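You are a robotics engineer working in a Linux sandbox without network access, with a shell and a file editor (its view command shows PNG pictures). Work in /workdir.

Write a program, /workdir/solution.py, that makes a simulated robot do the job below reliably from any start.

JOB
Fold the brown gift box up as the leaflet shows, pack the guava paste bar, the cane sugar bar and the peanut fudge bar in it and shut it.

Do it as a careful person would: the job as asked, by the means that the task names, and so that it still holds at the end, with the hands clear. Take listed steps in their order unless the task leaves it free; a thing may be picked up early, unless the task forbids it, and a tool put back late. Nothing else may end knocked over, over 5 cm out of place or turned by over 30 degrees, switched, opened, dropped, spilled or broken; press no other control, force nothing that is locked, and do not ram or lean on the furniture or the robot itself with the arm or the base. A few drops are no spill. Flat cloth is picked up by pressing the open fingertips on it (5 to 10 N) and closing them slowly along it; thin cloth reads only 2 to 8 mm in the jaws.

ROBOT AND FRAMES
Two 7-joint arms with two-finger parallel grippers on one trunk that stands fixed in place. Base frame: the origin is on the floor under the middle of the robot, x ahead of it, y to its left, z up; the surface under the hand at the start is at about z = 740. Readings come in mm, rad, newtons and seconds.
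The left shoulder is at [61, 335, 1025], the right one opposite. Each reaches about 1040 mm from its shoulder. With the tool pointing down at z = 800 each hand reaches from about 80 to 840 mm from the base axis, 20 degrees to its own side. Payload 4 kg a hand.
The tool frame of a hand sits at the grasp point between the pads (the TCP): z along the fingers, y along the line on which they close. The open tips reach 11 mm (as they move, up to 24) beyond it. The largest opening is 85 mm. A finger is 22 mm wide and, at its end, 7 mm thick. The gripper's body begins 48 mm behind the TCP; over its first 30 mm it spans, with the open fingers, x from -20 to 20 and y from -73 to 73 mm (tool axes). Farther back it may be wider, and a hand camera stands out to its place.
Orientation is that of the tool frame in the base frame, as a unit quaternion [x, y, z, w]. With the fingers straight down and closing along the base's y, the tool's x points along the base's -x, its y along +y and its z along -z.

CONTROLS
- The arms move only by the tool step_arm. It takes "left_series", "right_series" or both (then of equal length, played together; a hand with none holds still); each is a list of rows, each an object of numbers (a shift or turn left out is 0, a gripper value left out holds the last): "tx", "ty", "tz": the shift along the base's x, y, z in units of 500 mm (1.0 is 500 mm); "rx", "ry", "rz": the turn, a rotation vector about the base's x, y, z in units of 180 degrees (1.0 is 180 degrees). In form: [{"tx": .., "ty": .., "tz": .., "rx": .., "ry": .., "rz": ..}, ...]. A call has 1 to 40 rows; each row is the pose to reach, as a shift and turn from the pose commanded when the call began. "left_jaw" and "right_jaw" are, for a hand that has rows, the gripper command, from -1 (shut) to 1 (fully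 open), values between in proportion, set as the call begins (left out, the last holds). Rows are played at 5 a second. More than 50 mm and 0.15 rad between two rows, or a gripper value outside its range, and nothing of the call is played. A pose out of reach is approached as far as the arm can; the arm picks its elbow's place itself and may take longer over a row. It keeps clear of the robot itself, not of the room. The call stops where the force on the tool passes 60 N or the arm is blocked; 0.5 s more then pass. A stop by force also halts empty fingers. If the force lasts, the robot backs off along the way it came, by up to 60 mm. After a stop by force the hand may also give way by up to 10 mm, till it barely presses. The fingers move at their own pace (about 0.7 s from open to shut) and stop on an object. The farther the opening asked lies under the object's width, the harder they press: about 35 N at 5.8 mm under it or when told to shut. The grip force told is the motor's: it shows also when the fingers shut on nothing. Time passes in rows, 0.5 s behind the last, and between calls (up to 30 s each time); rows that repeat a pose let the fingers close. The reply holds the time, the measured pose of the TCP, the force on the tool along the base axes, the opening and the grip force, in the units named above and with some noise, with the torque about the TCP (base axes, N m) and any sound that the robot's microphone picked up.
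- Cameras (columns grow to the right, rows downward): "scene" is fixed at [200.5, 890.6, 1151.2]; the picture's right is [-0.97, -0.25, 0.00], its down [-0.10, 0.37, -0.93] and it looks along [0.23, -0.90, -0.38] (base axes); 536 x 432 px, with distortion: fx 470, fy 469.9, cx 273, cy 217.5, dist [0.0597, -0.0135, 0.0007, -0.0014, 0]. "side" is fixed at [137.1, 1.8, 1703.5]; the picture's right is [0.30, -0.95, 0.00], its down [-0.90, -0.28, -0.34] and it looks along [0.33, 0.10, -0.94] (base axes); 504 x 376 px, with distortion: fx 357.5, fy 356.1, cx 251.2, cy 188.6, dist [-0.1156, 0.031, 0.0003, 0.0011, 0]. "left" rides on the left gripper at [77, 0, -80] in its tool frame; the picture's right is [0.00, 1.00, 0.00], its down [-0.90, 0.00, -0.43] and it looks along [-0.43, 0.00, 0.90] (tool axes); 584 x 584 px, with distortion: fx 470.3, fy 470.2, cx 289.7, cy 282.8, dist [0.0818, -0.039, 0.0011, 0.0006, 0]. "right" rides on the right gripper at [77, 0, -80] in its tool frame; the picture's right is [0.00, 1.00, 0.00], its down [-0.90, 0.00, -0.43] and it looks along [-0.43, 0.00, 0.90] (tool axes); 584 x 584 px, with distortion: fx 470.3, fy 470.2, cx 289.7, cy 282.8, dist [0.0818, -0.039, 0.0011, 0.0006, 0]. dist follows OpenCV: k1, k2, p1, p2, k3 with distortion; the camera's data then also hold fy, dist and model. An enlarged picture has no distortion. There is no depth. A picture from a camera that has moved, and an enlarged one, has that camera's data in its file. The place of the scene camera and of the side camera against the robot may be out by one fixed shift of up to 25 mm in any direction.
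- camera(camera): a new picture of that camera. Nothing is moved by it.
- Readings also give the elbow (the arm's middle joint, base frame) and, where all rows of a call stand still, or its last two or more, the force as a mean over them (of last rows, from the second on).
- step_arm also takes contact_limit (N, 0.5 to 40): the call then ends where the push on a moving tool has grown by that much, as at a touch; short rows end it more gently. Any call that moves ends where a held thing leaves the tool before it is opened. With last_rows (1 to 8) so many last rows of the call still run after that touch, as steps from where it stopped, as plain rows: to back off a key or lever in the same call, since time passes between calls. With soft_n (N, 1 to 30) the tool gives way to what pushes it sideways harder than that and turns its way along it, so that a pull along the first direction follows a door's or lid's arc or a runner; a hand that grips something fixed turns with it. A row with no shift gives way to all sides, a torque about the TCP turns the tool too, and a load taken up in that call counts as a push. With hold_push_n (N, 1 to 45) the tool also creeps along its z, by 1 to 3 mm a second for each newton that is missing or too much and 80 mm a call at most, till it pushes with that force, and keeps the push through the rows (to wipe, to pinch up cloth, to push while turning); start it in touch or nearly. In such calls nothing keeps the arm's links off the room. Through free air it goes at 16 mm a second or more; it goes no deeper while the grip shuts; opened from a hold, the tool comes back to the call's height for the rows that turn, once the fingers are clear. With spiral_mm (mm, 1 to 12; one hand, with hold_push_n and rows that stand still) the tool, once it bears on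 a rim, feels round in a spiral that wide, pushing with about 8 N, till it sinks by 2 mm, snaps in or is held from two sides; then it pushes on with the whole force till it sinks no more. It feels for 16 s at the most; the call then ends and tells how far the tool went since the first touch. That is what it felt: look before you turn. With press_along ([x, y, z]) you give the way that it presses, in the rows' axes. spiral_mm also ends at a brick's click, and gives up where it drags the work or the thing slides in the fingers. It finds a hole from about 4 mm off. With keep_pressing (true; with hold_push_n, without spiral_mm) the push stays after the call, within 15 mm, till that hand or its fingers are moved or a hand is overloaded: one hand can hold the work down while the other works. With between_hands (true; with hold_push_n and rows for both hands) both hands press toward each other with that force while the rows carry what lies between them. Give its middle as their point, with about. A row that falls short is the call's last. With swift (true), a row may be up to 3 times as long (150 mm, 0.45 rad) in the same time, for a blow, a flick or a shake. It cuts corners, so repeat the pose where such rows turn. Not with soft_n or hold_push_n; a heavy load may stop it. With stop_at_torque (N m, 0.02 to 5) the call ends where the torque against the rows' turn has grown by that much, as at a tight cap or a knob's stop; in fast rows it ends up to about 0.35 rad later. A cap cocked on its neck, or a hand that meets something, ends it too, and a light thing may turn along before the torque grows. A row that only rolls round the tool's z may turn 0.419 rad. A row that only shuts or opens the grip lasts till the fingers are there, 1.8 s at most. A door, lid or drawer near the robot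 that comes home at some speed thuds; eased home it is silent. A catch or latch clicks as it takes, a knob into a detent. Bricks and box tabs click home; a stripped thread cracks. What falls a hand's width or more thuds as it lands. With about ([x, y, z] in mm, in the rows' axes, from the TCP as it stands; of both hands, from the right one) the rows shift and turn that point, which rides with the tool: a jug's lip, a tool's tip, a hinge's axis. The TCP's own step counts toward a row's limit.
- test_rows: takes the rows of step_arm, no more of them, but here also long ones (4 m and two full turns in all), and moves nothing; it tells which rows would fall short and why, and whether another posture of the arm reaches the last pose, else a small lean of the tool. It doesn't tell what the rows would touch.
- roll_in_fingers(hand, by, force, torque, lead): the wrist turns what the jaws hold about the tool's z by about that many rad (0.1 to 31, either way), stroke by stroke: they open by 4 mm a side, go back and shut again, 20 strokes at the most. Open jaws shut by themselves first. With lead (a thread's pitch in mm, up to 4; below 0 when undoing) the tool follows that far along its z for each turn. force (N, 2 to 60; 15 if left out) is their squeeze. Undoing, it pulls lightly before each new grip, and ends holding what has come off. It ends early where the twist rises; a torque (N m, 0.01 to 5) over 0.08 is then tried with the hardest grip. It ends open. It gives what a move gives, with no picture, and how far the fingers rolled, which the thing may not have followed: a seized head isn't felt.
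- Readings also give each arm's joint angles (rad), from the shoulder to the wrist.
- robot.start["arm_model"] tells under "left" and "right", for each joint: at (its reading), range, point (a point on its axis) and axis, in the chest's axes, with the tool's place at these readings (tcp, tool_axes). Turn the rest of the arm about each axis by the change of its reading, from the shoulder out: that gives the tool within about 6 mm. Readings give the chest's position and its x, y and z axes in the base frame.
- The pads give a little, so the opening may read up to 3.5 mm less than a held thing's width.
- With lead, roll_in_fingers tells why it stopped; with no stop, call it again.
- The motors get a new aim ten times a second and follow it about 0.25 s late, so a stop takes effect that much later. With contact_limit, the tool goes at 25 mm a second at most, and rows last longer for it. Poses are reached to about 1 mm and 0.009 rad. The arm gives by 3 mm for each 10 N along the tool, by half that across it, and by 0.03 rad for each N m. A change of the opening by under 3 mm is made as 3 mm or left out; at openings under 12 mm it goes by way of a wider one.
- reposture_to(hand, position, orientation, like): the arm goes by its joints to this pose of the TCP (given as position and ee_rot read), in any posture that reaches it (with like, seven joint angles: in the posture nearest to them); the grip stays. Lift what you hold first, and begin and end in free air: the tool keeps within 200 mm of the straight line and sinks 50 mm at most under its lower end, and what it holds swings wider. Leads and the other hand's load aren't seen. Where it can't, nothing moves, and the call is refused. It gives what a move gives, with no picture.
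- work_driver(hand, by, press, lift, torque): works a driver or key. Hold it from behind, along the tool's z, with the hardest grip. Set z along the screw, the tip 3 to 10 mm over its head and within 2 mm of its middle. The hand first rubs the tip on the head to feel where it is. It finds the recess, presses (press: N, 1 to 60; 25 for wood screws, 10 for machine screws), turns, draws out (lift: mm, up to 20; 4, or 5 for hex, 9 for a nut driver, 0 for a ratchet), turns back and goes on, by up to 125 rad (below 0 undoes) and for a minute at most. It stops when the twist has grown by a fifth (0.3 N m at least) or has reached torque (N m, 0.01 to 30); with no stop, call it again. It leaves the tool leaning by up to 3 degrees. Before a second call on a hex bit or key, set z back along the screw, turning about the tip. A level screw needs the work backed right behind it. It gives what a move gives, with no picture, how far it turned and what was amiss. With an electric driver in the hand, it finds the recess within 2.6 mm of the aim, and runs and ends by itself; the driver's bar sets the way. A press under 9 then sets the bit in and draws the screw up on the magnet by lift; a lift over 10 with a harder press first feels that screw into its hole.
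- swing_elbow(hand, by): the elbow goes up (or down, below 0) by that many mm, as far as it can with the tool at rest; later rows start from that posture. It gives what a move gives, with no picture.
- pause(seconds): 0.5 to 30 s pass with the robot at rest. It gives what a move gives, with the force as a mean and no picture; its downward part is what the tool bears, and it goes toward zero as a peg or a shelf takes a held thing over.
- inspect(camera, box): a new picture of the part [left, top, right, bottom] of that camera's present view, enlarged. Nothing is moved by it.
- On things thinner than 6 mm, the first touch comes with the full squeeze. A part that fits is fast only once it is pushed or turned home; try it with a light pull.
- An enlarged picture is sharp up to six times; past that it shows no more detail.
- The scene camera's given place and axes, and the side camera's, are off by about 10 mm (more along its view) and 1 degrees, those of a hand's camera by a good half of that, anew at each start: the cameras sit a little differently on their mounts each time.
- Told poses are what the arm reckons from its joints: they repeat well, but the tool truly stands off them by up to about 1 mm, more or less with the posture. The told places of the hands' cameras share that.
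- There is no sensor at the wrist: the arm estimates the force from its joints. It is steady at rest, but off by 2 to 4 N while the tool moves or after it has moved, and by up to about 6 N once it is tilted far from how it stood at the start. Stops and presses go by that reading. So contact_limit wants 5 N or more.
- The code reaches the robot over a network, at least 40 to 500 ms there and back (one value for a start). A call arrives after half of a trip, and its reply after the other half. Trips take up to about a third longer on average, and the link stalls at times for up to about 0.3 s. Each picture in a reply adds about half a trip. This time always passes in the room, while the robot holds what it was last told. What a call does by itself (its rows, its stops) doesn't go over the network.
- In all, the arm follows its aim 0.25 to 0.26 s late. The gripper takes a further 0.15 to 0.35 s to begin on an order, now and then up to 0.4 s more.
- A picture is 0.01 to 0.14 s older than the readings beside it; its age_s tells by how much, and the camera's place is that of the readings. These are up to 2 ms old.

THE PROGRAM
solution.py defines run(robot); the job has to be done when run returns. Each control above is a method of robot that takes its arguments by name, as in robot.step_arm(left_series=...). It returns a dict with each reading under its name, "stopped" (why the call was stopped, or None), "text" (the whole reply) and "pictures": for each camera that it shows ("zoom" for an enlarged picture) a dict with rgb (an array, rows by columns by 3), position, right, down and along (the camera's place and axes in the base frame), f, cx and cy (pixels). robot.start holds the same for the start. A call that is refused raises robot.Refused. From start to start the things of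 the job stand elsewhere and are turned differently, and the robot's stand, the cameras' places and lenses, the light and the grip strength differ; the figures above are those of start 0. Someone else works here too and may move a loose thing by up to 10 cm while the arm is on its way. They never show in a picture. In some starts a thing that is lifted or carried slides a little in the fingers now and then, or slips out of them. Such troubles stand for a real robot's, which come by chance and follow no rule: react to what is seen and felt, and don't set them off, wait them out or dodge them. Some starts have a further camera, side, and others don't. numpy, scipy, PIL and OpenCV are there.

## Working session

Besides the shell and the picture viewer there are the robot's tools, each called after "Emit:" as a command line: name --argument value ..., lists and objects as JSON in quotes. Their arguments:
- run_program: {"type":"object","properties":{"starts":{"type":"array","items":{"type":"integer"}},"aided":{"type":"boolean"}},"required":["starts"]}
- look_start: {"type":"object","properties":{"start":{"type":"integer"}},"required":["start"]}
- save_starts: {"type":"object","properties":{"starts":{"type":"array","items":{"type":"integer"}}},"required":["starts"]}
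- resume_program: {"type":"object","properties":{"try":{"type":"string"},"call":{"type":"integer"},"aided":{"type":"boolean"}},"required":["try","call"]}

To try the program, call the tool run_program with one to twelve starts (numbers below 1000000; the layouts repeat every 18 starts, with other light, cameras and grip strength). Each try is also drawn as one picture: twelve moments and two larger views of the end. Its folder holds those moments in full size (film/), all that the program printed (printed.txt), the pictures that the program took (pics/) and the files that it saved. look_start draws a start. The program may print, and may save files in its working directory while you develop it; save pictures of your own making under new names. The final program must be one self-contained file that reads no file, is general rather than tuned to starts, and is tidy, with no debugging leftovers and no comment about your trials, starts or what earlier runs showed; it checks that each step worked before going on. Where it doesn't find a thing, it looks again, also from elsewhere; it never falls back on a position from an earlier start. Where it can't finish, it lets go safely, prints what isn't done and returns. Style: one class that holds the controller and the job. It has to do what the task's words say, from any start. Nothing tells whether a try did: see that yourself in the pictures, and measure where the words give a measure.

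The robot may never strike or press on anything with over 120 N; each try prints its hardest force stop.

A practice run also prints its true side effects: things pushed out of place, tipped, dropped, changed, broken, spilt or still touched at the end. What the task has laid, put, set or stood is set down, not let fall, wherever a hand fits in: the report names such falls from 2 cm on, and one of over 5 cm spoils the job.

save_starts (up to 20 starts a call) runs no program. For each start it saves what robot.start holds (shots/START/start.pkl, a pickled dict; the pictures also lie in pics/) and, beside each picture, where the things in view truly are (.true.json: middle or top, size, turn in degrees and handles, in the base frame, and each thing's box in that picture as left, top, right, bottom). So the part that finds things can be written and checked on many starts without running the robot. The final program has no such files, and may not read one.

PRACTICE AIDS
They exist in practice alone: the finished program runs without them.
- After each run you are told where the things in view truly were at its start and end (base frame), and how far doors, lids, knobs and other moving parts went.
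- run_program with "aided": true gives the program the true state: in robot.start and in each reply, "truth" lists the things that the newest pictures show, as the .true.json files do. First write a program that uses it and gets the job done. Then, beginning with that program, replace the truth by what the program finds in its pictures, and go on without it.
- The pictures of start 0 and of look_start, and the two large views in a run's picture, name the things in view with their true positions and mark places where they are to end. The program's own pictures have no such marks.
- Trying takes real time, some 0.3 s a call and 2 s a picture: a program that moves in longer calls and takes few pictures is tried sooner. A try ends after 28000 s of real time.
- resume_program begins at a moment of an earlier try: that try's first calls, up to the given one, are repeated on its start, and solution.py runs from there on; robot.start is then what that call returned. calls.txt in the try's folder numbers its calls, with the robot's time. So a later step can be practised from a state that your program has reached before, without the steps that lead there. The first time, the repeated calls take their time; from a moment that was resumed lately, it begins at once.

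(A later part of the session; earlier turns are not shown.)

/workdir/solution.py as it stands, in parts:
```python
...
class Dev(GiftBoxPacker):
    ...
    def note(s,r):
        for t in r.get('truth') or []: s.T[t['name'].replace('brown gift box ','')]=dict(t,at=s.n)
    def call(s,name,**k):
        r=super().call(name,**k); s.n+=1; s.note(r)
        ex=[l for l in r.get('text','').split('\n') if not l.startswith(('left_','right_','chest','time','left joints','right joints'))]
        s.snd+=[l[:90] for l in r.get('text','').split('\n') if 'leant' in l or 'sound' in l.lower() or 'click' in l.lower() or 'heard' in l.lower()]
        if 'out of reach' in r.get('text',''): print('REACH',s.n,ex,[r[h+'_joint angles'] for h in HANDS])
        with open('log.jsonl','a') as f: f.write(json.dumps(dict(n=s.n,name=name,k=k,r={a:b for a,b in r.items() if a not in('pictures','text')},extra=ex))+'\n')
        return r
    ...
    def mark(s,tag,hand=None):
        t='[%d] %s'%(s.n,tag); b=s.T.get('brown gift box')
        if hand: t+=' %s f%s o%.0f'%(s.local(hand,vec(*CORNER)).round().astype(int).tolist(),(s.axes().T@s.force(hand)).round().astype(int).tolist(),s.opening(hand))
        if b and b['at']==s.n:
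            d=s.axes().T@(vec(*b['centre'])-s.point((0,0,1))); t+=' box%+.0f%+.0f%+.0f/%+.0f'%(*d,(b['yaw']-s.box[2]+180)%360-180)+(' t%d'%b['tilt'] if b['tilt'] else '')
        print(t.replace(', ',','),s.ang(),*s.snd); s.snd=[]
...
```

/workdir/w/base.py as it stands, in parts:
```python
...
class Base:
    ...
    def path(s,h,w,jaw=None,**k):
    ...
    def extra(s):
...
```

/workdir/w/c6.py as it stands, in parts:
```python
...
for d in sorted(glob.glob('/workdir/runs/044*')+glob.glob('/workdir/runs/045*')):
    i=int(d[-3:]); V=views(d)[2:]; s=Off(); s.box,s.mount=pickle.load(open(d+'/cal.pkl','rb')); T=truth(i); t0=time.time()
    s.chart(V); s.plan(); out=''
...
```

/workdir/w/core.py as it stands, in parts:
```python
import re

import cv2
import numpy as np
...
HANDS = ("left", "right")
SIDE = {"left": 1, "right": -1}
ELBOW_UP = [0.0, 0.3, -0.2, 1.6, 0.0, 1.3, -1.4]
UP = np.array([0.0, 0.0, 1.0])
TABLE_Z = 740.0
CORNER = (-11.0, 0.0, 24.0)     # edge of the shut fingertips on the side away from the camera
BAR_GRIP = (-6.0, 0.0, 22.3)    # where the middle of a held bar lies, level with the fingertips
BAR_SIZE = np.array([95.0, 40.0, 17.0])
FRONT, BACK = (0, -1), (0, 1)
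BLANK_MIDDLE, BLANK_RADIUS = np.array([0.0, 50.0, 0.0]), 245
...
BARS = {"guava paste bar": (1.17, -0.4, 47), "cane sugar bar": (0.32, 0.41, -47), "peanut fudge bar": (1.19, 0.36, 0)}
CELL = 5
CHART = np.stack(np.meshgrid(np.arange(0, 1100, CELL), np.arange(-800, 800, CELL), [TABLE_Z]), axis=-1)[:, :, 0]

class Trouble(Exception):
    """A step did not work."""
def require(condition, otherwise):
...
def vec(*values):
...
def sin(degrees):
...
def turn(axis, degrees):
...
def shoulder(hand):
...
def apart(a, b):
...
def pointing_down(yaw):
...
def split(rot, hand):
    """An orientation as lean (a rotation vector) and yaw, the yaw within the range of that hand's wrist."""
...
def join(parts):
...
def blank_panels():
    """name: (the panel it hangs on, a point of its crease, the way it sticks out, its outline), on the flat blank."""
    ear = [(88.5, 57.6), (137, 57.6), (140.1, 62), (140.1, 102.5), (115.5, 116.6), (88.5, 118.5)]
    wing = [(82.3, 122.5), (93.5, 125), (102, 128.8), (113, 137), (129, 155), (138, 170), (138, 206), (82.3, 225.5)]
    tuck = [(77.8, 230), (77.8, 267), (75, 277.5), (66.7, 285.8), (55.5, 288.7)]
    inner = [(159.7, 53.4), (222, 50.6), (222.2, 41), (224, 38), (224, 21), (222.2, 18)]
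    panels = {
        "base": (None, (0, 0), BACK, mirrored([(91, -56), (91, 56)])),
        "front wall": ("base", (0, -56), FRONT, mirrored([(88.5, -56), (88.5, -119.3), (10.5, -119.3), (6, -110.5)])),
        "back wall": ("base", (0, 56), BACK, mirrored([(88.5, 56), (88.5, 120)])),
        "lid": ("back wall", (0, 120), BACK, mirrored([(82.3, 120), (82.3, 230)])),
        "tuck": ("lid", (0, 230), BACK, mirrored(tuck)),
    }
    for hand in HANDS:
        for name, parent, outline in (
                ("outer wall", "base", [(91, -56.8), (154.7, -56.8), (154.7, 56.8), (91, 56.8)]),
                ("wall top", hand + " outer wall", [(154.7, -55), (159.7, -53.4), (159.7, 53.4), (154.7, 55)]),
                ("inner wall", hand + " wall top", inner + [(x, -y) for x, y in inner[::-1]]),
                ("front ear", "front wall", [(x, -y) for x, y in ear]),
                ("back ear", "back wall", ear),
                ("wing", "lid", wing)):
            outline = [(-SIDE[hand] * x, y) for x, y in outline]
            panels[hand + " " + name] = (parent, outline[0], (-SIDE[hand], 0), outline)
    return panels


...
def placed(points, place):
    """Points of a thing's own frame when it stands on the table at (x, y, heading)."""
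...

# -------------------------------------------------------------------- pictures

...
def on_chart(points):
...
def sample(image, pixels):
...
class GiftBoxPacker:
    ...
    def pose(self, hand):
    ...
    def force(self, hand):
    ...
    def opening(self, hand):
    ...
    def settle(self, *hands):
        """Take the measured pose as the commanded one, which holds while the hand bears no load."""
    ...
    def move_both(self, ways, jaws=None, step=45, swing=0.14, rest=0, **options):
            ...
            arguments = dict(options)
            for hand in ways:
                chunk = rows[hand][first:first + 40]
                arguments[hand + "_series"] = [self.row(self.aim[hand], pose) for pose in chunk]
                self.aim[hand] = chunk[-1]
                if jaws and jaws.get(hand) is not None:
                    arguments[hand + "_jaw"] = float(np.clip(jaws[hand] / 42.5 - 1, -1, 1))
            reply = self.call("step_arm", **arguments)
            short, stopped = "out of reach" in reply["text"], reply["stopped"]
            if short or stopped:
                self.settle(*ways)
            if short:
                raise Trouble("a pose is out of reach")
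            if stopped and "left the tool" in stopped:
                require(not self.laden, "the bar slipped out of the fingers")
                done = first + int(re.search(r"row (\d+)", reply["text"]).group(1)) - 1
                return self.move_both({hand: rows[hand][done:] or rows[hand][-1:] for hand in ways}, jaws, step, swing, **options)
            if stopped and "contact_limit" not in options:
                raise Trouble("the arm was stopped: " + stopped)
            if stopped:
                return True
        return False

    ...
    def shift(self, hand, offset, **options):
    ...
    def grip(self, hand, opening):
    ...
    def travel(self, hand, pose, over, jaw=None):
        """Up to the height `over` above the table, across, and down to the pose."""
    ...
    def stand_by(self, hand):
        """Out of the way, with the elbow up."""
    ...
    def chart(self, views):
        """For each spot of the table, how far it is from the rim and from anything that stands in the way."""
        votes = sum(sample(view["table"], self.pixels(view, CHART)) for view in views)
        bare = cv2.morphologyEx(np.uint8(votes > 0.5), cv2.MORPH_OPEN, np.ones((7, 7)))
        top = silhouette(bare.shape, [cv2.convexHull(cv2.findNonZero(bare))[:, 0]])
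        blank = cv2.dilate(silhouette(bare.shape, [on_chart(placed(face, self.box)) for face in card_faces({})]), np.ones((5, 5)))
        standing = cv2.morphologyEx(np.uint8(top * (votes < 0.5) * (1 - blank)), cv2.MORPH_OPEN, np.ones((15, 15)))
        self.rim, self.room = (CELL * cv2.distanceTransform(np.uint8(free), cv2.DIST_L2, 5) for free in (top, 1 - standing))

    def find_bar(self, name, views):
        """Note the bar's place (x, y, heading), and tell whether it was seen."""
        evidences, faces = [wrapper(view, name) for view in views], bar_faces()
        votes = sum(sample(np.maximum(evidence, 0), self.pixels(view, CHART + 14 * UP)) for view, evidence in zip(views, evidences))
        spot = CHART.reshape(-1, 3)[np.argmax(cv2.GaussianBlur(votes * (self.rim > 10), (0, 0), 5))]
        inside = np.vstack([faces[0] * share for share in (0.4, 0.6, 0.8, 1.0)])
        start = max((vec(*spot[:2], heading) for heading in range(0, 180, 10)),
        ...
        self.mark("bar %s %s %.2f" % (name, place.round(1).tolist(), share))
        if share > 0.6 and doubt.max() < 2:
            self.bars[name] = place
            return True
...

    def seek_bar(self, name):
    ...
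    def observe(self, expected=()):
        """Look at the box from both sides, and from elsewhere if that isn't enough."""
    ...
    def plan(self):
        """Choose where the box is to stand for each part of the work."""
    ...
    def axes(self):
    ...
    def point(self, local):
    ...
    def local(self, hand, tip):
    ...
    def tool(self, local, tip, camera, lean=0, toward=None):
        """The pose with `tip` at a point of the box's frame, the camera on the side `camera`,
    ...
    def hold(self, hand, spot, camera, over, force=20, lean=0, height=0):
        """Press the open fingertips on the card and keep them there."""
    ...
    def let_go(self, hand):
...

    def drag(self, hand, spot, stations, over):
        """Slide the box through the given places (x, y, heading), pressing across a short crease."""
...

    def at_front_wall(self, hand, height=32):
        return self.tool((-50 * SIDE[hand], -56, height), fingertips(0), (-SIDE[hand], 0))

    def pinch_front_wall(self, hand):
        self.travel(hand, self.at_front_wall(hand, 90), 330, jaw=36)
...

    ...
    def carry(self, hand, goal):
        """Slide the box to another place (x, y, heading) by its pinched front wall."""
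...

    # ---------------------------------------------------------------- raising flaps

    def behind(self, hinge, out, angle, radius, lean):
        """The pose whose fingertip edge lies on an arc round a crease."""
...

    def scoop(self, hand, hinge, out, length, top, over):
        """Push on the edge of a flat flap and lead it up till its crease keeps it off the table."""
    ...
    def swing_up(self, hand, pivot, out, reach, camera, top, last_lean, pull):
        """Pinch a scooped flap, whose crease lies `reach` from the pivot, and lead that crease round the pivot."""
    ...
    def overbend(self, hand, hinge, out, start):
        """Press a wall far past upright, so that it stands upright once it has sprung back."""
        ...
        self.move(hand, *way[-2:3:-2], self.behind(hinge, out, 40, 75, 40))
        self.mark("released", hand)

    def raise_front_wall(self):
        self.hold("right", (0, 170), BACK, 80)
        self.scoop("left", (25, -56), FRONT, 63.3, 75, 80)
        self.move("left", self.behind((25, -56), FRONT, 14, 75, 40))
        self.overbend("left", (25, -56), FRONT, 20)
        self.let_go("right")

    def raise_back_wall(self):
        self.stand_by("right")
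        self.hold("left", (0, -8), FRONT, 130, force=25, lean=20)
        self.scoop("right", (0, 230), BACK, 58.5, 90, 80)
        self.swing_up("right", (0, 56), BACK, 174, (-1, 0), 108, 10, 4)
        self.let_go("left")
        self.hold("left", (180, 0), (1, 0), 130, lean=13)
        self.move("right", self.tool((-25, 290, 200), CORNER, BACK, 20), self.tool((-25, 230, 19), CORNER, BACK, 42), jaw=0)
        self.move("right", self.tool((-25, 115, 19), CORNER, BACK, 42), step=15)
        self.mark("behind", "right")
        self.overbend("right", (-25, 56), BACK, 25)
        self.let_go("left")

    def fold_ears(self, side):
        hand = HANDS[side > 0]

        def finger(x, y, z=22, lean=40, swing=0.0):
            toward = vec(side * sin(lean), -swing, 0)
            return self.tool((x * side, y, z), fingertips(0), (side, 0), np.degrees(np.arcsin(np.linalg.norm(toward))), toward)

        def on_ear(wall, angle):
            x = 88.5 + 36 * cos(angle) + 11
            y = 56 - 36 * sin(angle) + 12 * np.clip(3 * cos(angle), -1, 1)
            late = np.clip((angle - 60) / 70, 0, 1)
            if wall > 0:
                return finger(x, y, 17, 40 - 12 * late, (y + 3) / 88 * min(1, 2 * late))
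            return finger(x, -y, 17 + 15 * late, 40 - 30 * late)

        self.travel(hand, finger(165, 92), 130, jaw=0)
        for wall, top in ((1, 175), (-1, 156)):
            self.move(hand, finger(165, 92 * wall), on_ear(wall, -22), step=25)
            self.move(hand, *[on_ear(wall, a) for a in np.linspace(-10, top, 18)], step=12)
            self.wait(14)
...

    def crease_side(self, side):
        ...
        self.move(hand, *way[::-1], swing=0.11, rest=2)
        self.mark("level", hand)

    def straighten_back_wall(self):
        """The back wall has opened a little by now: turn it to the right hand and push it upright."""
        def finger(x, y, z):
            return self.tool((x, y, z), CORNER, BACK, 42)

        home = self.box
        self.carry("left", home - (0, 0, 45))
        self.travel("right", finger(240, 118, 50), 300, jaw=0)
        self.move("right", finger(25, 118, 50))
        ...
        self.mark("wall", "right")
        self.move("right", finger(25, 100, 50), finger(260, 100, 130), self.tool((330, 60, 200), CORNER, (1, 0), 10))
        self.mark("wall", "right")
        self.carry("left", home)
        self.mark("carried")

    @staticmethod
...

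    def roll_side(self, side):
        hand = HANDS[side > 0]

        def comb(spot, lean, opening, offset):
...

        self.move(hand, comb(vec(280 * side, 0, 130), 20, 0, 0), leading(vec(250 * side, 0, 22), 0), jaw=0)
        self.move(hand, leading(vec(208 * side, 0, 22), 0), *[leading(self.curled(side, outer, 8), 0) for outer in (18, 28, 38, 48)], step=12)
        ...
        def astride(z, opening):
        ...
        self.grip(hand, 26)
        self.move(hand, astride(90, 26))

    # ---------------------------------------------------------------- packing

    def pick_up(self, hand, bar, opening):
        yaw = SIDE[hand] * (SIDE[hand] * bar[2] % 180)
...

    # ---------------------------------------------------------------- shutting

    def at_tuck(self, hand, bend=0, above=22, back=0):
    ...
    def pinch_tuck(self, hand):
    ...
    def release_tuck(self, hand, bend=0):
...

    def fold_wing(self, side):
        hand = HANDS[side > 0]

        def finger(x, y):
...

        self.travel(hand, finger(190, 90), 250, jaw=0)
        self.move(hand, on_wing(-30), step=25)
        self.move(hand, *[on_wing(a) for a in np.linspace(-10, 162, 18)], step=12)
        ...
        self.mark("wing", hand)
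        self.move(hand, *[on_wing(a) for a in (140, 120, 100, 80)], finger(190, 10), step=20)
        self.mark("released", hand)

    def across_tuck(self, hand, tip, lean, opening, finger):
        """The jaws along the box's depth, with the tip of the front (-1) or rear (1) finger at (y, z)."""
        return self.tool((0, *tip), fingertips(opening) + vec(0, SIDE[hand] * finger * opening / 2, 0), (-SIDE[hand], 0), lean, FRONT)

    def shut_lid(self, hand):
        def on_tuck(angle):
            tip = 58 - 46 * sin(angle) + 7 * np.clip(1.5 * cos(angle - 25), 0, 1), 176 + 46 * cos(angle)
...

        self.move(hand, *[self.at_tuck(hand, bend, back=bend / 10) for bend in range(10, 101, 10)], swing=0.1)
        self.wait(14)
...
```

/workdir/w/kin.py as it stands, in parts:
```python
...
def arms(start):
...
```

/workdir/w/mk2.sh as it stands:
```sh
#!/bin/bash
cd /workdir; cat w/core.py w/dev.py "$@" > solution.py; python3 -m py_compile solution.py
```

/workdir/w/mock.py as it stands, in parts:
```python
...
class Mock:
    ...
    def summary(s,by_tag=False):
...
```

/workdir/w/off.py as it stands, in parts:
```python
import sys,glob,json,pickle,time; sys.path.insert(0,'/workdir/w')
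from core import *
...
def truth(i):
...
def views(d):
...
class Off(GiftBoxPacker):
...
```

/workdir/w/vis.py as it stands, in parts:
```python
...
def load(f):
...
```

View /tmp/m.png

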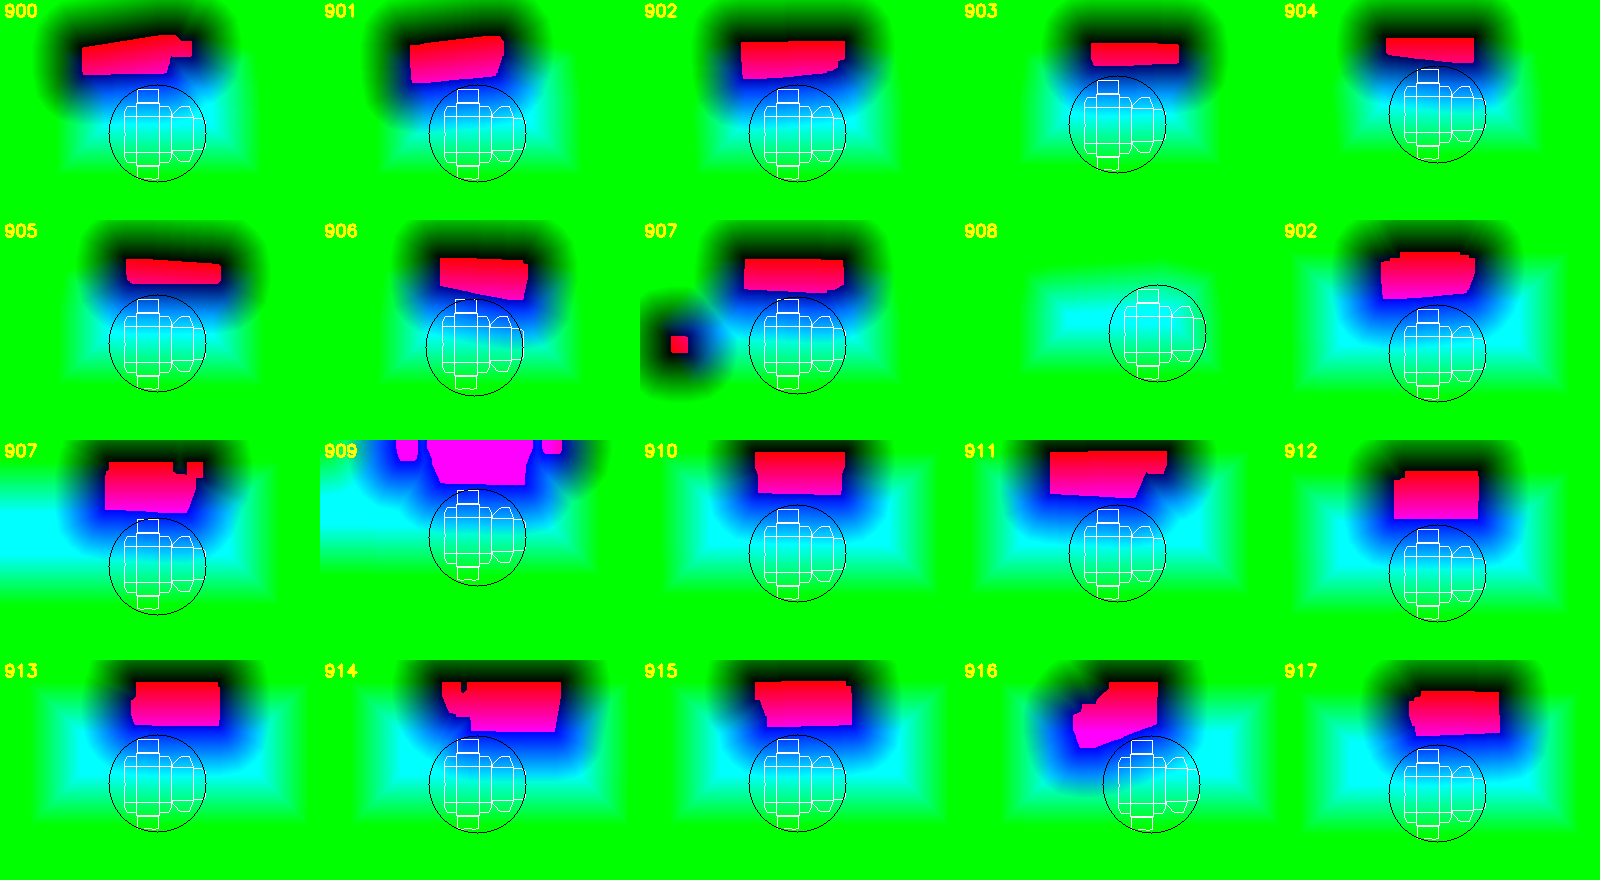

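```bash
cd /workdir; python3 - <<'E'
s=open('w/core.py').read()
def rep(a,b):
    global s
    assert s.count(a)==1,(s.count(a),a)
    s=s.replace(a,b)
def between(a,b,new):
    global s
    i=s.index(a); j=s.index(b,i) if b else len(s); s=s[:i]+new+s[j:]
rep("(CELL * cv2.distanceTransform(np.uint8(free), cv2.DIST_L2, 5) for free in (top, 1 - standing))","(CELL * cv2.distanceTransform(np.uint8(free), cv2.DIST_L2, 5).clip(0, 100) for free in (top, 1 - standing))")
rep("if share > 0.6 and doubt.max() < 2:","if share > 0.4 and doubt.max() < 2:")
rep("BAR_GRIP = (-6.0, 0.0, 22.3) ","BAR_GRIP = (-6.0, 0.0, 22.3) ")
between("    def drag(self","    def at_front_wall",'''    def drag(self, stations):
        """Slide the box through the given places (x, y, heading), pressing across a short crease."""
        def stretch(choice):
            spots = [placed(vec(*choice[1], 0), place) for place in (self.box, *stations)]
            return max(apart(spots, shoulder(choice[0]))) + 1e4 * (sample(self.rim, on_chart(vec(*spots))).min() < 45)

        crease = 88 if self.bends["front wall"] < 20 else 157
        hand, spot = min(((hand, (x, 0)) for hand in HANDS for x in (-crease, crease)), key=stretch)
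        first = self.box[2]
        camera = (-1, 0) if 50 <= SIDE[hand] * (first + stations[-1][2]) / 2 % 360 < 230 else (1, 0)
        self.hold(hand, spot, camera, 130, force=10)
        height = self.pose(hand)[0][2] - TABLE_Z
        way = []
        for self.box in stations:
            place, rot = self.tool((*spot, height), vec(0, 0, 0), camera)
            way.append((place, turn(UP, TWIST_SLIP * (self.box[2] - first)) @ rot))
        self.move(hand, *way, step=16, swing=0.09, rest=1, hold_push_n=10, press_along=[0, 0, -1])
        self.let_go(hand)

    def lay_out(self):
        """Bring the blank to where its front wall faces the left hand and its lid the right one."""
        for _ in range(7):
            swing = self.flat_place[2] - self.box[2]
            if apart(self.box, self.flat_place) < 9 and abs(swing) < 4:
                return
            self.clear_table()
            headings = self.box[2] + np.linspace(0, np.clip(swing, -95, 95), 11) if abs(swing) > 15 else []
            stations = [vec(*(self.turning_spot - turn(UP, heading) @ BLANK_MIDDLE)[:2], heading) for heading in headings]
            self.drag(stations + [self.flat_place] * (abs(swing) <= 95).item())
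            self.observe()
        raise Trouble("the box does not follow the fingers")

''')
rep("CELL = 5\n","TWIST_SLIP = 0.13               # the fingers turn by this share more than the card they press on\nCELL = 5\n")
between("    def pinch_front_wall","    # ---------------------------------------------------------------- raising flaps",'''    def carry(self, hand, *goals):
        """Slide the box through the given places (x, y, heading) by its pinched front wall."""
        way = []
        for goal in goals:
            for self.box in np.linspace(self.box, goal, int(abs(goal[2] - self.box[2]) / 9) + 2)[1:]:
                way.append(self.at_front_wall(hand))
        self.move(hand, *way, step=20, rest=2)

    def take_box(self, hand, goal):
        """Pinch the front wall and bring the box to a place, turning it where it is well away from the back of the table."""
        self.travel(hand, self.at_front_wall(hand, 90), 300, jaw=36)
        self.move(hand, self.at_front_wall(hand), step=20)
        self.grip(hand, 0)
        self.mark("pinched", hand)
        self.carry(hand, vec(goal[0], *self.box[1:]), goal)

    def release_box(self, hand):
        self.grip(hand, 36)
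        self.move(hand, self.at_front_wall(hand, 100))

''')
between("    def raise_front_wall","    def fold_ears",'''    def raise_front_wall(self):
        self.lay_out()
        self.hold("right", (0, 170), BACK, 80)
        if self.bends["front wall"] < 30:
            self.scoop("left", (25, -56), FRONT, 63.3, 75, 80)
        else:
            self.travel("left", self.behind((25, -56), FRONT, 14, 95, 40), 80, jaw=0)
        self.move("left", self.behind((25, -56), FRONT, 14, 75, 40))
        self.overbend("left", (25, -56), FRONT, 20)
        self.let_go("right")
        self.observe({"front wall": 86})
        require(self.bends["front wall"] > 78, "the front wall does not stay up")

    def raise_back_wall(self):
        self.lay_out()
        if self.bends["back wall"] < 30:
            self.hold("left", (0, -8), FRONT, 130, force=25, lean=20)
            self.scoop("right", (0, 230), BACK, 58.5, 90, 80)
            self.swing_up("right", (0, 56), BACK, 174, (-1, 0), 108, 10, 4)
            self.let_go("left")
        self.hold("left", (180, 0), (1, 0), 130, lean=13)
        self.move("right", self.tool((-25, 290, 200), CORNER, BACK, 20), self.tool((-25, 230, 19), CORNER, BACK, 42), jaw=0)
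        self.move("right", self.tool((-25, 115, 19), CORNER, BACK, 42), step=15)
        self.mark("behind", "right")
        self.overbend("right", (-25, 56), BACK, 25)
        self.let_go("left")
        self.observe({"back wall": 86, "lid": 0, "tuck": 0})
        require(self.bends["back wall"] > 76, "the back wall does not stay up")

''')
rep('''    def fold_ears(self, side):
        hand = HANDS[side > 0]
''','''    def fold_ears(self, hand):
        side, ears = -SIDE[hand], (hand + " back ear", hand + " front ear")
''')
rep('''        self.travel(hand, finger(165, 92), 130, jaw=0)
''','''        self.take_box(OTHER[hand], self.folding_place)
        self.travel(hand, finger(165, 92), 130, jaw=0)
''')
rep('''            self.mark("released", hand)

    def crease_side(self, side):
        """Roll the box over the edge of its base, so that the table bends the side flap up."""
        hand = HANDS[side > 0]
''','''            self.mark("released", hand)
        self.release_box(OTHER[hand])
        self.observe(dict.fromkeys(ears, 90))
        require(min(self.bends[ear] for ear in ears) > 60, "an ear does not stay folded")

    def crease_side(self, hand):
        """Roll the box over the edge of its base, so that the table bends the side flap up."""
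        side = -SIDE[hand]
        self.take_box(hand, self.folding_place)
''')
rep('''        self.mark("level", hand)
''','''        self.mark("level", hand)
        self.release_box(hand)
        self.observe({hand + " outer wall": 28})
        require(self.bends[hand + " outer wall"] > 15, "the side flap does not stay up")
''')
rep('''        home = self.box
        self.carry("left", home - (0, 0, 45))
''','''        self.take_box("left", self.folding_place - (0, 0, 45))
''')
rep('''        self.carry("left", home)
        self.mark("carried")
''','''        self.carry("left", self.folding_place)
        self.release_box("left")
        self.observe({"back wall": 86})
''')
rep('''    def roll_side(self, side):
        hand = HANDS[side > 0]
''','''    def roll_side(self, hand):
        """Lift the side flap, comb it over the ears, and squeeze and press it till its tabs catch."""
        side = -SIDE[hand]
''')
rep('''        self.move(hand, comb(vec(280 * side, 0, 130), 20, 0, 0), leading''','''        if self.bends["back wall"] < 84:
            self.straighten_back_wall()
        self.take_box(OTHER[hand], self.folding_place)
        self.clicked = False
        self.move(hand, comb(vec(280 * side, 0, 130), 20, 0, 0), leading''')
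rep('''        self.move(hand, astride(90, 26))
''','''        self.move(hand, astride(90, 26))
        self.release_box(OTHER[hand])
        self.observe({hand + panel: 90 if self.clicked else 50 for panel in (" outer wall", " wall top", " inner wall")})
        require(self.bends[hand + " outer wall"] > 82, "the side wall has not locked")
''')
rep('''SIDE = {"left": 1, "right": -1}
''','''SIDE = {"left": 1, "right": -1}
OTHER = {"left": "right", "right": "left"}
''')
between("    def pick_up","    # ---------------------------------------------------------------- shutting",'''    def over_bar(self, hand, bar, height):
        rot = pointing_down(SIDE[hand] * ((SIDE[hand] * bar[2] - 5) % 180 + 5))
        return vec(*bar[:2], TABLE_Z + height) - rot @ BAR_GRIP, rot

    def pick_up(self, name):
        """Take a bar with a grip too light to dent it, and tell which hand has it."""
        for _ in range(5):
            bar = self.bars[name]
            hand = "left" if bar[1] > 0 else "right"
            self.travel(hand, self.over_bar(hand, bar, 75), 130, jaw=85)
            if not self.find_bar(name, [self.snap(hand)]):
                self.seek_bar(name)
            elif apart(bar, self.bars[name]) < 15 and abs(sin(bar[2] - self.bars[name][2])) < 0.2:
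                break
            else:
                self.stand_by(hand)
        else:
            raise Trouble("the %s does not lie still" % name)
        bar = vec(*self.bars[name][:2], bar[2] + (self.bars[name][2] - bar[2] + 90) % 180 - 90)
        self.move(hand, self.over_bar(hand, bar, 28), jaw=60)
        require(not self.move(hand, self.over_bar(hand, bar, 5), contact_limit=6, step=5), "the fingers came down on something")
        self.grip(hand, 37.5)
        firmness = max(self.state[hand + "_gripper_force"], 0.7)
        self.mark("first grip %.1f" % firmness, hand)
        if firmness < 2.8:
            self.grip(hand, 44)
            self.grip(hand, 40 - 2.5 * (4.5 / firmness) ** (2 / 3))
        self.laden = hand
        self.shift(hand, UP * 22)
        self.mark("bar %.1f" % self.state[hand + "_gripper_force"], hand)
        require(self.state[hand + "_gripper_force"] > 1.5 and self.opening(hand) > 28, "the %s is not in the fingers" % name)
        return hand

    def put_down(self, hand, pose):
        self.move(hand, pose, contact_limit=6, step=4)
        self.mark("down", hand)
        self.laden = None
        self.grip(hand, 46)

    def leeway(self, name, spots):
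        """How far a bar at these spots is from being in the way of the work."""
        x, y, _ = self.flat_place
        middles = [self.point(BLANK_MIDDLE), self.turning_spot, vec(x, y, 0), vec(self.folding_place[0], 0, 0)]
        busy = [(spot, BLANK_RADIUS + 55) for a, b in zip(middles, middles[1:]) for spot in np.linspace(a, b, 5)]
        busy += [((x, y + along), 110) for along in (-370, -290, 270)] + [((self.folding_place[0], along), 130) for along in (-300, 300)]
        busy += [(bar, 110) for other, bar in self.bars.items() if other != name and spots.ndim > 1]
        return np.min([apart(spots, spot) - radius for spot, radius in busy], axis=0)

    def clear_table(self):
        """Move aside the bars that lie where the blank or the hands will go."""
        for name in BARS:
            if self.leeway(name, self.bars[name]) > -10:
                continue
            hand = self.pick_up(name)
            leeway = np.min([self.leeway(name, CHART), self.rim - 70, self.room - 130, 590 - apart(CHART, shoulder(hand))], axis=0)
            spot = CHART.reshape(-1, 3)[np.argmin(apart(CHART, self.bars[name]) - 20 * np.minimum(leeway, 10))]
            self.bars[name] = vec(*spot[:2], self.bars[name][2])
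            rot = self.aim[hand][1]
            self.move(hand, (spot + UP * 27 - rot @ BAR_GRIP, rot), step=25)
            self.put_down(hand, (spot + UP * 3.5 - rot @ BAR_GRIP, rot))
            self.let_go(hand)
            self.stand_by(hand)

    def pack(self, name):
        """Lay a bar across the box; near a wall the hand leans away from it."""
        def over(x, z, lean=0):
            return self.tool((x, 2, z), BAR_GRIP, FRONT, lean, (-np.sign(x) or 1, 0))

        hand, x = self.pick_up(name), BARS[name][2]
        beside, lean = -200 * SIDE[hand], abs(x) / 3
        self.move(hand, over(beside, 27), over(beside, 80), over(x / 2, 80), over(x, 58, lean), over(x, 20, lean), step=30)
        self.put_down(hand, over(x, 4, lean))
        self.move(hand, over(x, 60, lean), over(x / 2, 90), over(beside, 110), step=30)
        self.observe()

''')
rep('''    def fold_wing(self, side):
        hand = HANDS[side > 0]
''','''    def fold_wing(self, hand):
        side = -SIDE[hand]
''')
rep('''        self.travel(hand, finger(190, 90), 250, jaw=0)
''','''        self.pinch_tuck(OTHER[hand])
        self.travel(hand, finger(190, 90), 250, jaw=0)
''')
rep('''finger(190, 10), step=20)
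        self.mark("released", hand)
''','''finger(190, 10), step=20)
        self.mark("released", hand)
        self.stand_by(hand)
        self.release_tuck(OTHER[hand])
        self.observe({hand + " wing": 94})
        require(self.bends[hand + " wing"] > 85, "the wing does not stay folded")
''')
rep('''    def shut_lid(self, hand):
''','''    def shut_lid(self):
        hand = "right"

''')
rep('''        self.move(hand, *[self.at_tuck(hand, bend, back=bend / 10)''','''        self.take_box(hand, self.shutting_place)
        self.release_box(hand)
        self.observe()
        self.hold("left", (-97, 0), (-1, 0), 260, force=12, lean=22, height=60)
        self.pinch_tuck(hand)
        self.move(hand, *[self.at_tuck(hand, bend, back=bend / 10)''')
s+='''        self.let_go("left")
        self.observe({"lid": 90, "tuck": 88})
        require(self.bends["lid"] > 84, "the lid does not stay shut")

    # ---------------------------------------------------------------- the job

    def withdraw(self):
        """Let go of everything gently and take the hands away."""
        for hand in HANDS:
            self.settle(hand)
            if self.laden == hand:
                self.touch_down(hand, self.pose(hand)[0][2] - TABLE_Z - BAR_GRIP[2] - 3)
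                self.laden = None
            self.grip(hand, self.opening(hand) + 20)
            self.shift(hand, -30 * self.pose(hand)[1][:, 2] + 30 * UP)
            self.stand_by(hand)

    def steps(self):
        steps = [("find the things", self.survey, ()),
                 ("raise the front wall", self.raise_front_wall, ()),
                 ("raise the back wall", self.raise_back_wall, ())]
        for task, step in (("fold the %s ears", self.fold_ears), ("raise the %s side", self.crease_side), ("lock the %s side", self.roll_side)):
            steps += [(task % hand, step, (hand,)) for hand in ("right", "left")]
        steps += [("pack the " + name, self.pack, (name,)) for name in BARS]
        steps += [("fold the %s wing" % hand, self.fold_wing, (hand,)) for hand in ("right", "left")]
        return steps + [("shut the lid", self.shut_lid, ())]
'''
open('w/core.py','w').write(s)
E
cat > w/t6.py <<'E'
import sys; sys.path.insert(0,'/workdir/w')
from off import *; from mock import *
class P(GiftBoxPacker):
    def mark(s,*a): pass
    def snap(s,h): return None
    def measure(s,v,c): return True
    def find_bar(s,n,v): return True
    def touch_down(s,*a): super().touch_down(*a); return True
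    def move(s,h,*p,**k):
        if k.get('contact_limit')==6: k.pop('contact_limit')
        return super().move(h,*p,**k)
    def call(s,c,**k):
        r=super().call(c,**k); s.clicked=True; return r
    def drag(s,st): super().drag(st); print('  drag to',s.box.round(),end='')
    def put_down(s,h,p): super().put_down(h,p); print('  put',p[0][:2].round(),end='')
for a in sys.argv[2:]:
    d=sorted(glob.glob('/workdir/runs/04[45]_start%s'%a))[-1]; V=views(d)[2:]; o=Off(); o.box,o.mount=pickle.load(open(d+'/cal.pkl','rb')); o.chart(V); o.plan()
    m=Mock(); p=P(m); p.__dict__.update({k:v for k,v in o.__dict__.items() if k!='last'}); T=truth(int(a)); p.bars={n:vec(*T[n]['centre'][:2],T[n]['yaw']) for n in BARS}
    p.box[2]=p.box[2]%360-360
    for h in HANDS: p.stand_by(h)
    print(a,p.flat_place,end='')
    m.tag='layout'; p.lay_out()
    if sys.argv[1]=='all':
      for t,f,args in p.steps()[1:]:
        m.tag=t
        if t=='lock the right side': p.bends['back wall']=80
        f(*args)
    print(); print(m.summary(True))
E
python3 w/t6.py all 909 916 912
```

```text
909 [ 623.   60. -180.]  put [493. 424.]  put [631. 449.]  put [ 636. -430.]  drag to [ 623.   60. -180.]  put [546. -41.]  put [546.  41.]  put [546.  -0.]
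layout margin 0.36(l6) elbow 1208 clear (491, 'grip', 'grip') arms 491 wristX 516..716
raise the front wall margin 0.36(l6) elbow 1209 clear (196, 'grip', 'grip') arms 196 wristX 516..623
raise the back wall margin 0.36(l6) elbow 1147 clear (123, 'wrist', 'grip') arms 164 wristX 371..648
fold the right ears margin 0.32(l6) elbow 1210 clear (134, 'grip', 'grip') arms 148 wristX 425..673
fold the left ears margin 0.42(r6) elbow 1209 clear (134, 'grip', 'grip') arms 148 wristX 425..642
raise the right side margin 0.42(r6) elbow 1128 clear (474, 'fore', 'fore') arms 474 wristX 466..570
raise the left side margin 0.42(r6) elbow 1128 clear (474, 'fore', 'fore') arms 474 wristX 466..570
lock the right side margin -0.09(r7) elbow 1092 clear (127, 'grip', 'cam') arms 129 wristX 424..779
lock the left side margin -0.09(l7) elbow 1093 clear (126, 'cam', 'grip') arms 129 wristX 423..570
pack the guava paste bar margin 0.42(r6) elbow 1213 clear (413, 'fore', 'grip') arms 416 wristX 518..570
pack the cane sugar bar margin 0.42(r6) elbow 1193 clear (395, 'fore', 'grip') arms 408 wristX 518..631
pack the peanut fudge bar margin 0.42(r6) elbow 1199 clear (436, 'grip', 'fore') arms 439 wristX 518..636
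fold the right wing margin -0.02(r7) elbow 1164 clear (168, 'grip', 'grip') arms 236 wristX 518..640
fold the left wing margin -0.02(l7) elbow 1164 clear (168, 'grip', 'grip') arms 236 wristX 518..640
shut the lid margin 0.36(l6) elbow 975 clear (131, 'grip', 'grip') arms 137 wristX 343..610
916 [ 473. -110. -180.]  put [561. 354.]  put [470. 434.]  drag to [ 473. -110. -180.]  put [426. -41.]  put [426.  41.]  put [426.  -0.]
layout margin 0.36(r4) elbow 1294 clear (386, 'fore', 'fore') arms 386 wristX 374..561
raise the front wall margin 0.44(l6) elbow 1219 clear (196, 'grip', 'grip') arms 196 wristX 438..473
raise the back wall margin 0.44(l6) elbow 1185 clear (123, 'wrist', 'grip') arms 164 wristX 221..498
fold the right ears margin 0.11(r4) elbow 1141 clear (134, 'grip', 'grip') arms 148 wristX 305..523
fold the left ears margin 0.11(l4) elbow 1141 clear (134, 'grip', 'grip') arms 148 wristX 305..522
raise the right side margin 0.25(r4) elbow 1104 clear (450, 'fore', 'fore') arms 450 wristX 374..450
raise the left side margin 0.25(l4) elbow 1104 clear (450, 'fore', 'fore') arms 450 wristX 374..450
lock the right side margin -1.46(r7) elbow 1156 clear (127, 'grip', 'cam') arms 129 wristX 304..659
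lock the left side margin -0.28(l7) elbow 1156 clear (126, 'cam', 'grip') arms 129 wristX 303..450
pack the guava paste bar margin 0.51(l4) elbow 1258 clear (397, 'fore', 'grip') arms 400 wristX 426..561
pack the cane sugar bar margin 0.50(l4) elbow 1259 clear (378, 'fore', 'grip') arms 391 wristX 426..470
pack the peanut fudge bar margin 0.19(r4) elbow 1293 clear (420, 'grip', 'fore') arms 423 wristX 417..450
fold the right wing margin -0.20(r7) elbow 1235 clear (168, 'grip', 'grip') arms 236 wristX 443..520
fold the left wing margin -0.20(l7) elbow 1235 clear (168, 'grip', 'grip') arms 236 wristX 443..520
shut the lid margin 0.46(r4) elbow 983 clear (131, 'grip', 'grip') arms 158 wristX 213..480
912 [ 428.   60. -180.]  put [501. 428.]  put [ 585. -264.]  drag to [ 428.   60. -180.]  put [426. -41.]  put [426.  41.]  put [426.  -0.]
layout margin 0.52(r6) elbow 1272 clear (337, 'fore', 'fore') arms 337 wristX 329..585
raise the front wall margin 0.34(l4) elbow 1222 clear (196, 'grip', 'grip') arms 196 wristX 403..430
raise the back wall margin 0.19(l4) elbow 1163 clear (123, 'wrist', 'grip') arms 164 wristX 176..453
fold the right ears margin 0.11(r4) elbow 1141 clear (134, 'grip', 'grip') arms 148 wristX 305..522
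fold the left ears margin 0.11(l4) elbow 1141 clear (134, 'grip', 'grip') arms 148 wristX 305..522
raise the right side margin 0.25(r4) elbow 1104 clear (450, 'fore', 'fore') arms 450 wristX 374..450
raise the left side margin 0.25(l4) elbow 1104 clear (450, 'fore', 'fore') arms 450 wristX 374..450
lock the right side margin -1.46(r7) elbow 1156 clear (127, 'grip', 'cam') arms 129 wristX 304..659
lock the left side margin -0.28(l7) elbow 1156 clear (126, 'cam', 'grip') arms 129 wristX 303..450
pack the guava paste bar margin 0.52(l7) elbow 1239 clear (423, 'wrist', 'grip') arms 426 wristX 426..611
pack the cane sugar bar margin 0.51(l4) elbow 1244 clear (377, 'fore', 'grip') arms 387 wristX 426..501
pack the peanut fudge bar margin 0.51(r4) elbow 1259 clear (420, 'grip', 'fore') arms 424 wristX 426..585
fold the right wing margin -0.20(r7) elbow 1235 clear (168, 'grip', 'grip') arms 236 wristX 443..520
fold the left wing margin -0.20(l7) elbow 1235 clear (168, 'grip', 'grip') arms 236 wristX 443..520
shut the lid margin 0.46(r4) elbow 983 clear (131, 'grip', 'grip') arms 158 wristX 213..480
```

```bash
cd /workdir; python3 - <<'E'
import json,glob,numpy as np,sys
sys.path.insert(0,'w')
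from kin import *
A,_=arms(12); print(A['right'].lim.round(2).tolist())
for run in ('034','038'):
    d=sorted(glob.glob('runs/%s*'%run))[0]
    for l in open(d+'/log.jsonl'):
        e=json.loads(l); r=e['r']
        if 'left_position' not in r: continue
        for h in ('left','right'):
            q=np.array(r[h+'_joint angles']); m=np.minimum(q-A[h].lim[:,0],A[h].lim[:,1]-q)
            if m.min()<0.2 and h+'_series' in e['k']: print(run,e['n'],h,np.round(r[h+'_position']).tolist(),q.round(2).tolist(),np.round(r[h+'_elbow']).tolist())
E
```

```text
[[-3.05, 3.05], [-2.2, 2.2], [-3.05, 3.05], [0.03, 2.53], [-3.05, 3.05], [-2.04, 2.04], [-3.05, 3.05]]
034 7 right [252.0, -283.0, 946.0] [-1.76, 0.36, -1.96, 2.34, 0.17, 0.91, 2.66] [20.0, -467.0, 1421.0]
034 8 right [231.0, -285.0, 963.0] [-1.41, 0.75, -2.33, 2.4, 0.61, 1.18, 2.7] [88.0, -612.0, 1336.0]
034 40 left [423.0, 276.0, 771.0] [-1.19, 1.48, -1.24, 1.96, 0.7, 0.76, 2.9] [208.0, 722.0, 1068.0]
038 51 right [527.0, -299.0, 991.0] [-1.05, 1.05, -1.34, 1.52, 0.15, 1.16, 3.03] [231.0, -648.0, 1240.0]
038 52 right [526.0, -299.0, 884.0] [-1.06, 1.36, -1.44, 1.61, 0.52, 1.07, 2.88] [252.0, -693.0, 1119.0]
038 78 right [458.0, -110.0, 937.0] [1.74, 0.65, 1.0, 2.48, -0.77, -0.47, -1.81] [23.0, -74.0, 1357.0]
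038 90 right [402.0, -89.0, 848.0] [1.6, 0.59, 0.9, 2.34, -0.78, 0.04, -1.7] [62.0, -92.0, 1372.0]
```

```bash
cd /workdir; python3 - <<'E'
s=open('w/core.py').read()
def rep(a,b):
    global s
    assert s.count(a)==1,(s.count(a),a)
    s=s.replace(a,b)
rep('''finger(260, 100, 130), self.tool((330, 60, 200), CORNER, (1, 0), 10))
        self.mark("wall", "right")
''','''finger(200, 130, 130))
        self.mark("wall", "right")
        self.stand_by("right")
''')
s+='''
    def attempt(self, step, arguments, again):
        try:
            if again and self.flat_place is not None:
                self.observe()
            step(*arguments)
            return True
        except (Trouble, self.robot.Refused) as trouble:
            print("Trouble:", trouble)
        with suppress(Trouble, self.robot.Refused):
            self.withdraw()
        return False

    def work(self):
        steps = self.steps()
        for number, (task, step, arguments) in enumerate(steps):
            if not any(self.attempt(step, arguments, again) for again in range(TRIES)):
                print("Not done:", ", ".join(task for task, _, _ in steps[number:]))
                return
        print("The box is folded, packed and shut.")
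'''
rep("import re\n","import re\nfrom contextlib import suppress\n")
rep("CELL = 5\n","TRIES = 3\nCELL = 5\n")
open('w/core.py','w').write(s)
E
cp w/dev.py w/dev_v1.py
cat > w/dev.py <<'E'


import json,pickle,base64,zlib
KEEP=('mount','box','bends','bars','rim','room','turning_spot','flat_place','folding_place','shutting_place')
def short(n): return ''.join(w[0] for w in n.split()) if n not in('lid','tuck') else n
def tname(n): return n.replace('brown gift box ','').replace('tuck flap','tuck').replace('lid wing','wing')
class Dev(GiftBoxPacker):
    first=0; last=99; n0=0
    def __init__(s,robot):
        super().__init__(robot); s.n=s.n0; s.T={}; s.snd=[]; s.shown={}; s.pic=0; s.note(robot.start)
    def say(s,*a,loud=False):
        t=' '.join(map(str,a)).replace(', ',',')
        with open('marks.txt','a') as f: f.write(t+'\n')
        if loud: print(t)
    def note(s,r):
        for t in r.get('truth') or []: s.T[tname(t['name'])]=dict(t,at=s.n)
    def call(s,name,**k):
        try: r=super().call(name,**k)
        except s.robot.Refused as e: s.say('[%d] REFUSED'%s.n,name,str(e)[:200],loud=True); raise
        s.n+=1; s.note(r)
        ex=[l for l in r.get('text','').split('\n') if not l.startswith(('left_','right_','chest','time','left joints','right joints'))]
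        s.snd+=[l[:90] for l in ex if 'leant' in l or 'heard' in l.lower()]
        if r.get('stopped') and 'contact_limit' not in k: s.snd.append('STOP '+r['stopped'][:60])
        if 'out of reach' in r.get('text',''): s.say('REACH',s.n,ex,[r[h+'_joint angles'] for h in HANDS],loud=True)
        with open('log.jsonl','a') as f: f.write(json.dumps(dict(n=s.n,name=name,k=k,r={a:b for a,b in r.items() if a not in('pictures','text')},extra=ex))+'\n')
        return r
    def snap(s,hand):
        v=super().snap(hand); v['n']=s.n; return v
    def ang(s):
        out=[]
        for n,v in sorted(s.T.items()):
            if 'now' in v and abs(v['now']-s.shown.get(n,0))>=1:
                s.shown[n]=v['now']; out.append('%s=%.0f'%(short(n),v['now'])+('' if v['at']>=s.n-2 else '?'))
        return ' '.join(out)
    def mark(s,tag,hand=None):
        t='[%d] %s'%(s.n,tag); b=s.T.get('brown gift box')
        if hand: t+=' %s f%s o%.0f'%(s.local(hand,vec(*CORNER)).round().astype(int).tolist(),(s.axes().T@s.force(hand)).round().astype(int).tolist(),s.opening(hand))
        if b and b['at']==s.n and hand:
            d=s.axes().T@(vec(*b['centre'])-s.point((0,0,1))); t+=' box%+.0f%+.0f%+.0f/%+.0f'%(*d,(b['yaw']-s.box[2]+180)%360-180)+(' t%d'%b['tilt'] if b['tilt'] else '')
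        if s.laden and s.held in s.T and s.T[s.held]['at']==s.n:
            b=s.T[s.held]; p,R=s.pose(s.laden); t+=' held%s t%d'%((R.T@(vec(*b['centre'])-p)).round().astype(int).tolist(),b['tilt'])
        s.say(t,s.ang(),*s.snd,loud=any('leant' in x or 'thud' in x for x in s.snd)); s.snd=[]
    held=None
    def pick_up(s,name): s.held=name; return super().pick_up(name)
    def find_bar(s,name,views):
        ok=super().find_bar(name,views); b=s.T.get(name)
        if ok and b: s.say('     err %+.1f %+.1f %+.1f'%(*(s.bars[name][:2]-b['centre'][:2]),(s.bars[name][2]-b['yaw']+90)%180-90))
        return ok
    def measure(s,views,changed):
        before=(s.box.copy(),dict(s.bends),list(changed)); ok=super().measure(views,changed); b=s.T.get('brown gift box')
        true={n:s.T[n]['now'] for n in s.bends if n in s.T}
        with open('measures.pkl','ab') as f: pickle.dump(dict(n=[v['n'] for v in views],before=before,mount=s.mount,true=true,box=b and [*b['centre'][:2],b['yaw']],at={n:v['at'] for n,v in s.T.items()}),f)
        if ok and b:
            d=s.axes().T@(s.point((0,0,1))-vec(*b['centre']))
            s.say('     at',s.box.round().tolist(),'err %+.1f %+.1f %+.1f'%(*d[:2],(s.box[2]-b['yaw']+180)%360-180),*['%s %.0f/%.0f'%(short(n),s.bends[n],true[n]) for n in true if n in changed or abs(s.bends[n]-true[n])>4])
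        return ok
    def steps(s): return super().steps()[s.first:s.last+1]
    def attempt(s,step,arguments,again):
        i=[(f,a) for _,f,a in super().steps()].index((step,arguments)); s.say('== %d %s %s call %d t%.0f'%(i,step.__name__,' '.join(arguments),s.n,s.state['time']))
        if not again: pickle.dump((s.n,{k:getattr(s,k) for k in KEEP}),open('state%d.pkl'%i,'wb'))
        ok=super().attempt(step,arguments,again)
        if not ok: s.mark('FAILED'); print('step',i,'call',s.n)
        return ok
    def report(s):
        s.say('END',' '.join('%s=%.0f'%(short(n),v['now']) for n,v in sorted(s.T.items()) if 'now' in v),*['%s%s'%(n[:4],(s.axes().T@(vec(*s.T[n]['centre'])-s.point((0,0,0)))).round().astype(int).tolist()) for n in BARS if n in s.T],loud=True)
def run(robot):
    s=Dev(robot)
    if STATE: s.__dict__.update(pickle.loads(zlib.decompress(base64.b64decode(STATE))))
    s.work(); s.report()
STATE=None
E
cat > w/mk3.py <<'E'
"""mk3.py [last] | mk3.py RUN_start first [last] [extra.py]: build dev solution.py (with saved state for resuming)"""
import sys,pickle,base64,zlib,glob,py_compile
a=sys.argv[1:]; src=open('/workdir/w/core.py').read()+open('/workdir/w/dev.py').read()
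ex=[x for x in a if x.endswith('.py')]; a=[x for x in a if x not in ex]
if len(a)>=2:
    d=glob.glob('/workdir/runs/'+a[0]+'*')[0]; n,st=pickle.load(open(d+'/state%s.pkl'%a[1],'rb'))
    src+='STATE=%r\nDev.first=%s; Dev.n0=%d\n'%(base64.b64encode(zlib.compress(pickle.dumps(st))).decode(),a[1],n); print('resume',d.split('/')[-1],'call',n); a=a[2:]
if a: src+='Dev.last=%s\n'%a[0]
for x in ex: src+=open(x).read()
open('/workdir/solution.py','w').write(src); py_compile.compile('/workdir/solution.py',doraise=True)
E
python3 w/t6.py all 912 | grep -a lock; python3 w/t6.py layout 902 907 910 911 913 914 915 917 ; python3 w/mk3.py
```

```text
lock the right side margin -0.28(r7) elbow 1156 clear (127, 'grip', 'cam') arms 129 wristX 304..659
lock the left side margin -0.28(l7) elbow 1156 clear (126, 'cam', 'grip') arms 129 wristX 303..450
902 [ 428.   60. -180.]  put [566. 349.]  put [ 618. -239.]  drag to [ 426.   60. -176.]  drag to [ 428.   60. -180.]
layout margin 0.44(r6) elbow 1251 clear (343, 'fore', 'fore') arms 343 wristX 329..618
907 [ 478.   60. -180.]  put [344. 548.]  put [476. 545.]  put [ 601. -275.]  drag to [ 454.   59. -167.]  drag to [ 478.   60. -180.]
layout margin -0.19(l7) elbow 1235 clear (463, 'fore', 'fore') arms 463 wristX 368..601
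910 [ 528.   60. -180.]  put [638. 380.]  put [ 445. -437.]  drag to [ 528.   60. -180.]
layout margin 0.44(l6) elbow 1257 clear (437, 'fore', 'grip') arms 447 wristX 426..639
911 [ 528.   60. -180.]  put [471. 440.]  put [ 635. -352.]  drag to [ 483.   27. -110.]  drag to [ 528.   60. -180.]
layout margin 0.40(r6) elbow 1235 clear (356, 'fore', 'fore') arms 356 wristX 429..635
913 [ 478.   60. -180.]  put [436. 438.]  put [599. 339.]  put [ 595. -334.]  drag to [ 478.   60. -180.]
layout margin 0.47(l4) elbow 1270 clear (346, 'fore', 'fore') arms 346 wristX 379..599
914 [ 478.   60. -180.]  put [643. 345.]  put [349. 409.]  put [ 596. -274.]  drag to [ 467.   59. -170.]  drag to [ 478.   60. -180.]
layout margin 0.20(l4) elbow 1231 clear (359, 'fore', 'fore') arms 359 wristX 353..663
915 [ 478.   60. -180.]  put [347. 410.]  put [637. 320.]  put [ 617. -404.]  drag to [ 478.   60. -180.]
layout margin 0.20(l4) elbow 1238 clear (346, 'fore', 'fore') arms 346 wristX 379..637
917 [ 428.   60. -180.]  put [335. 397.]  put [576. 343.]  put [ 295. -352.]  drag to [ 402.   51. -146.]  drag to [ 428.   60. -180.]
layout margin -0.05(r7) elbow 1253 clear (421, 'fore', 'upper') arms 421 wristX 329..576
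```

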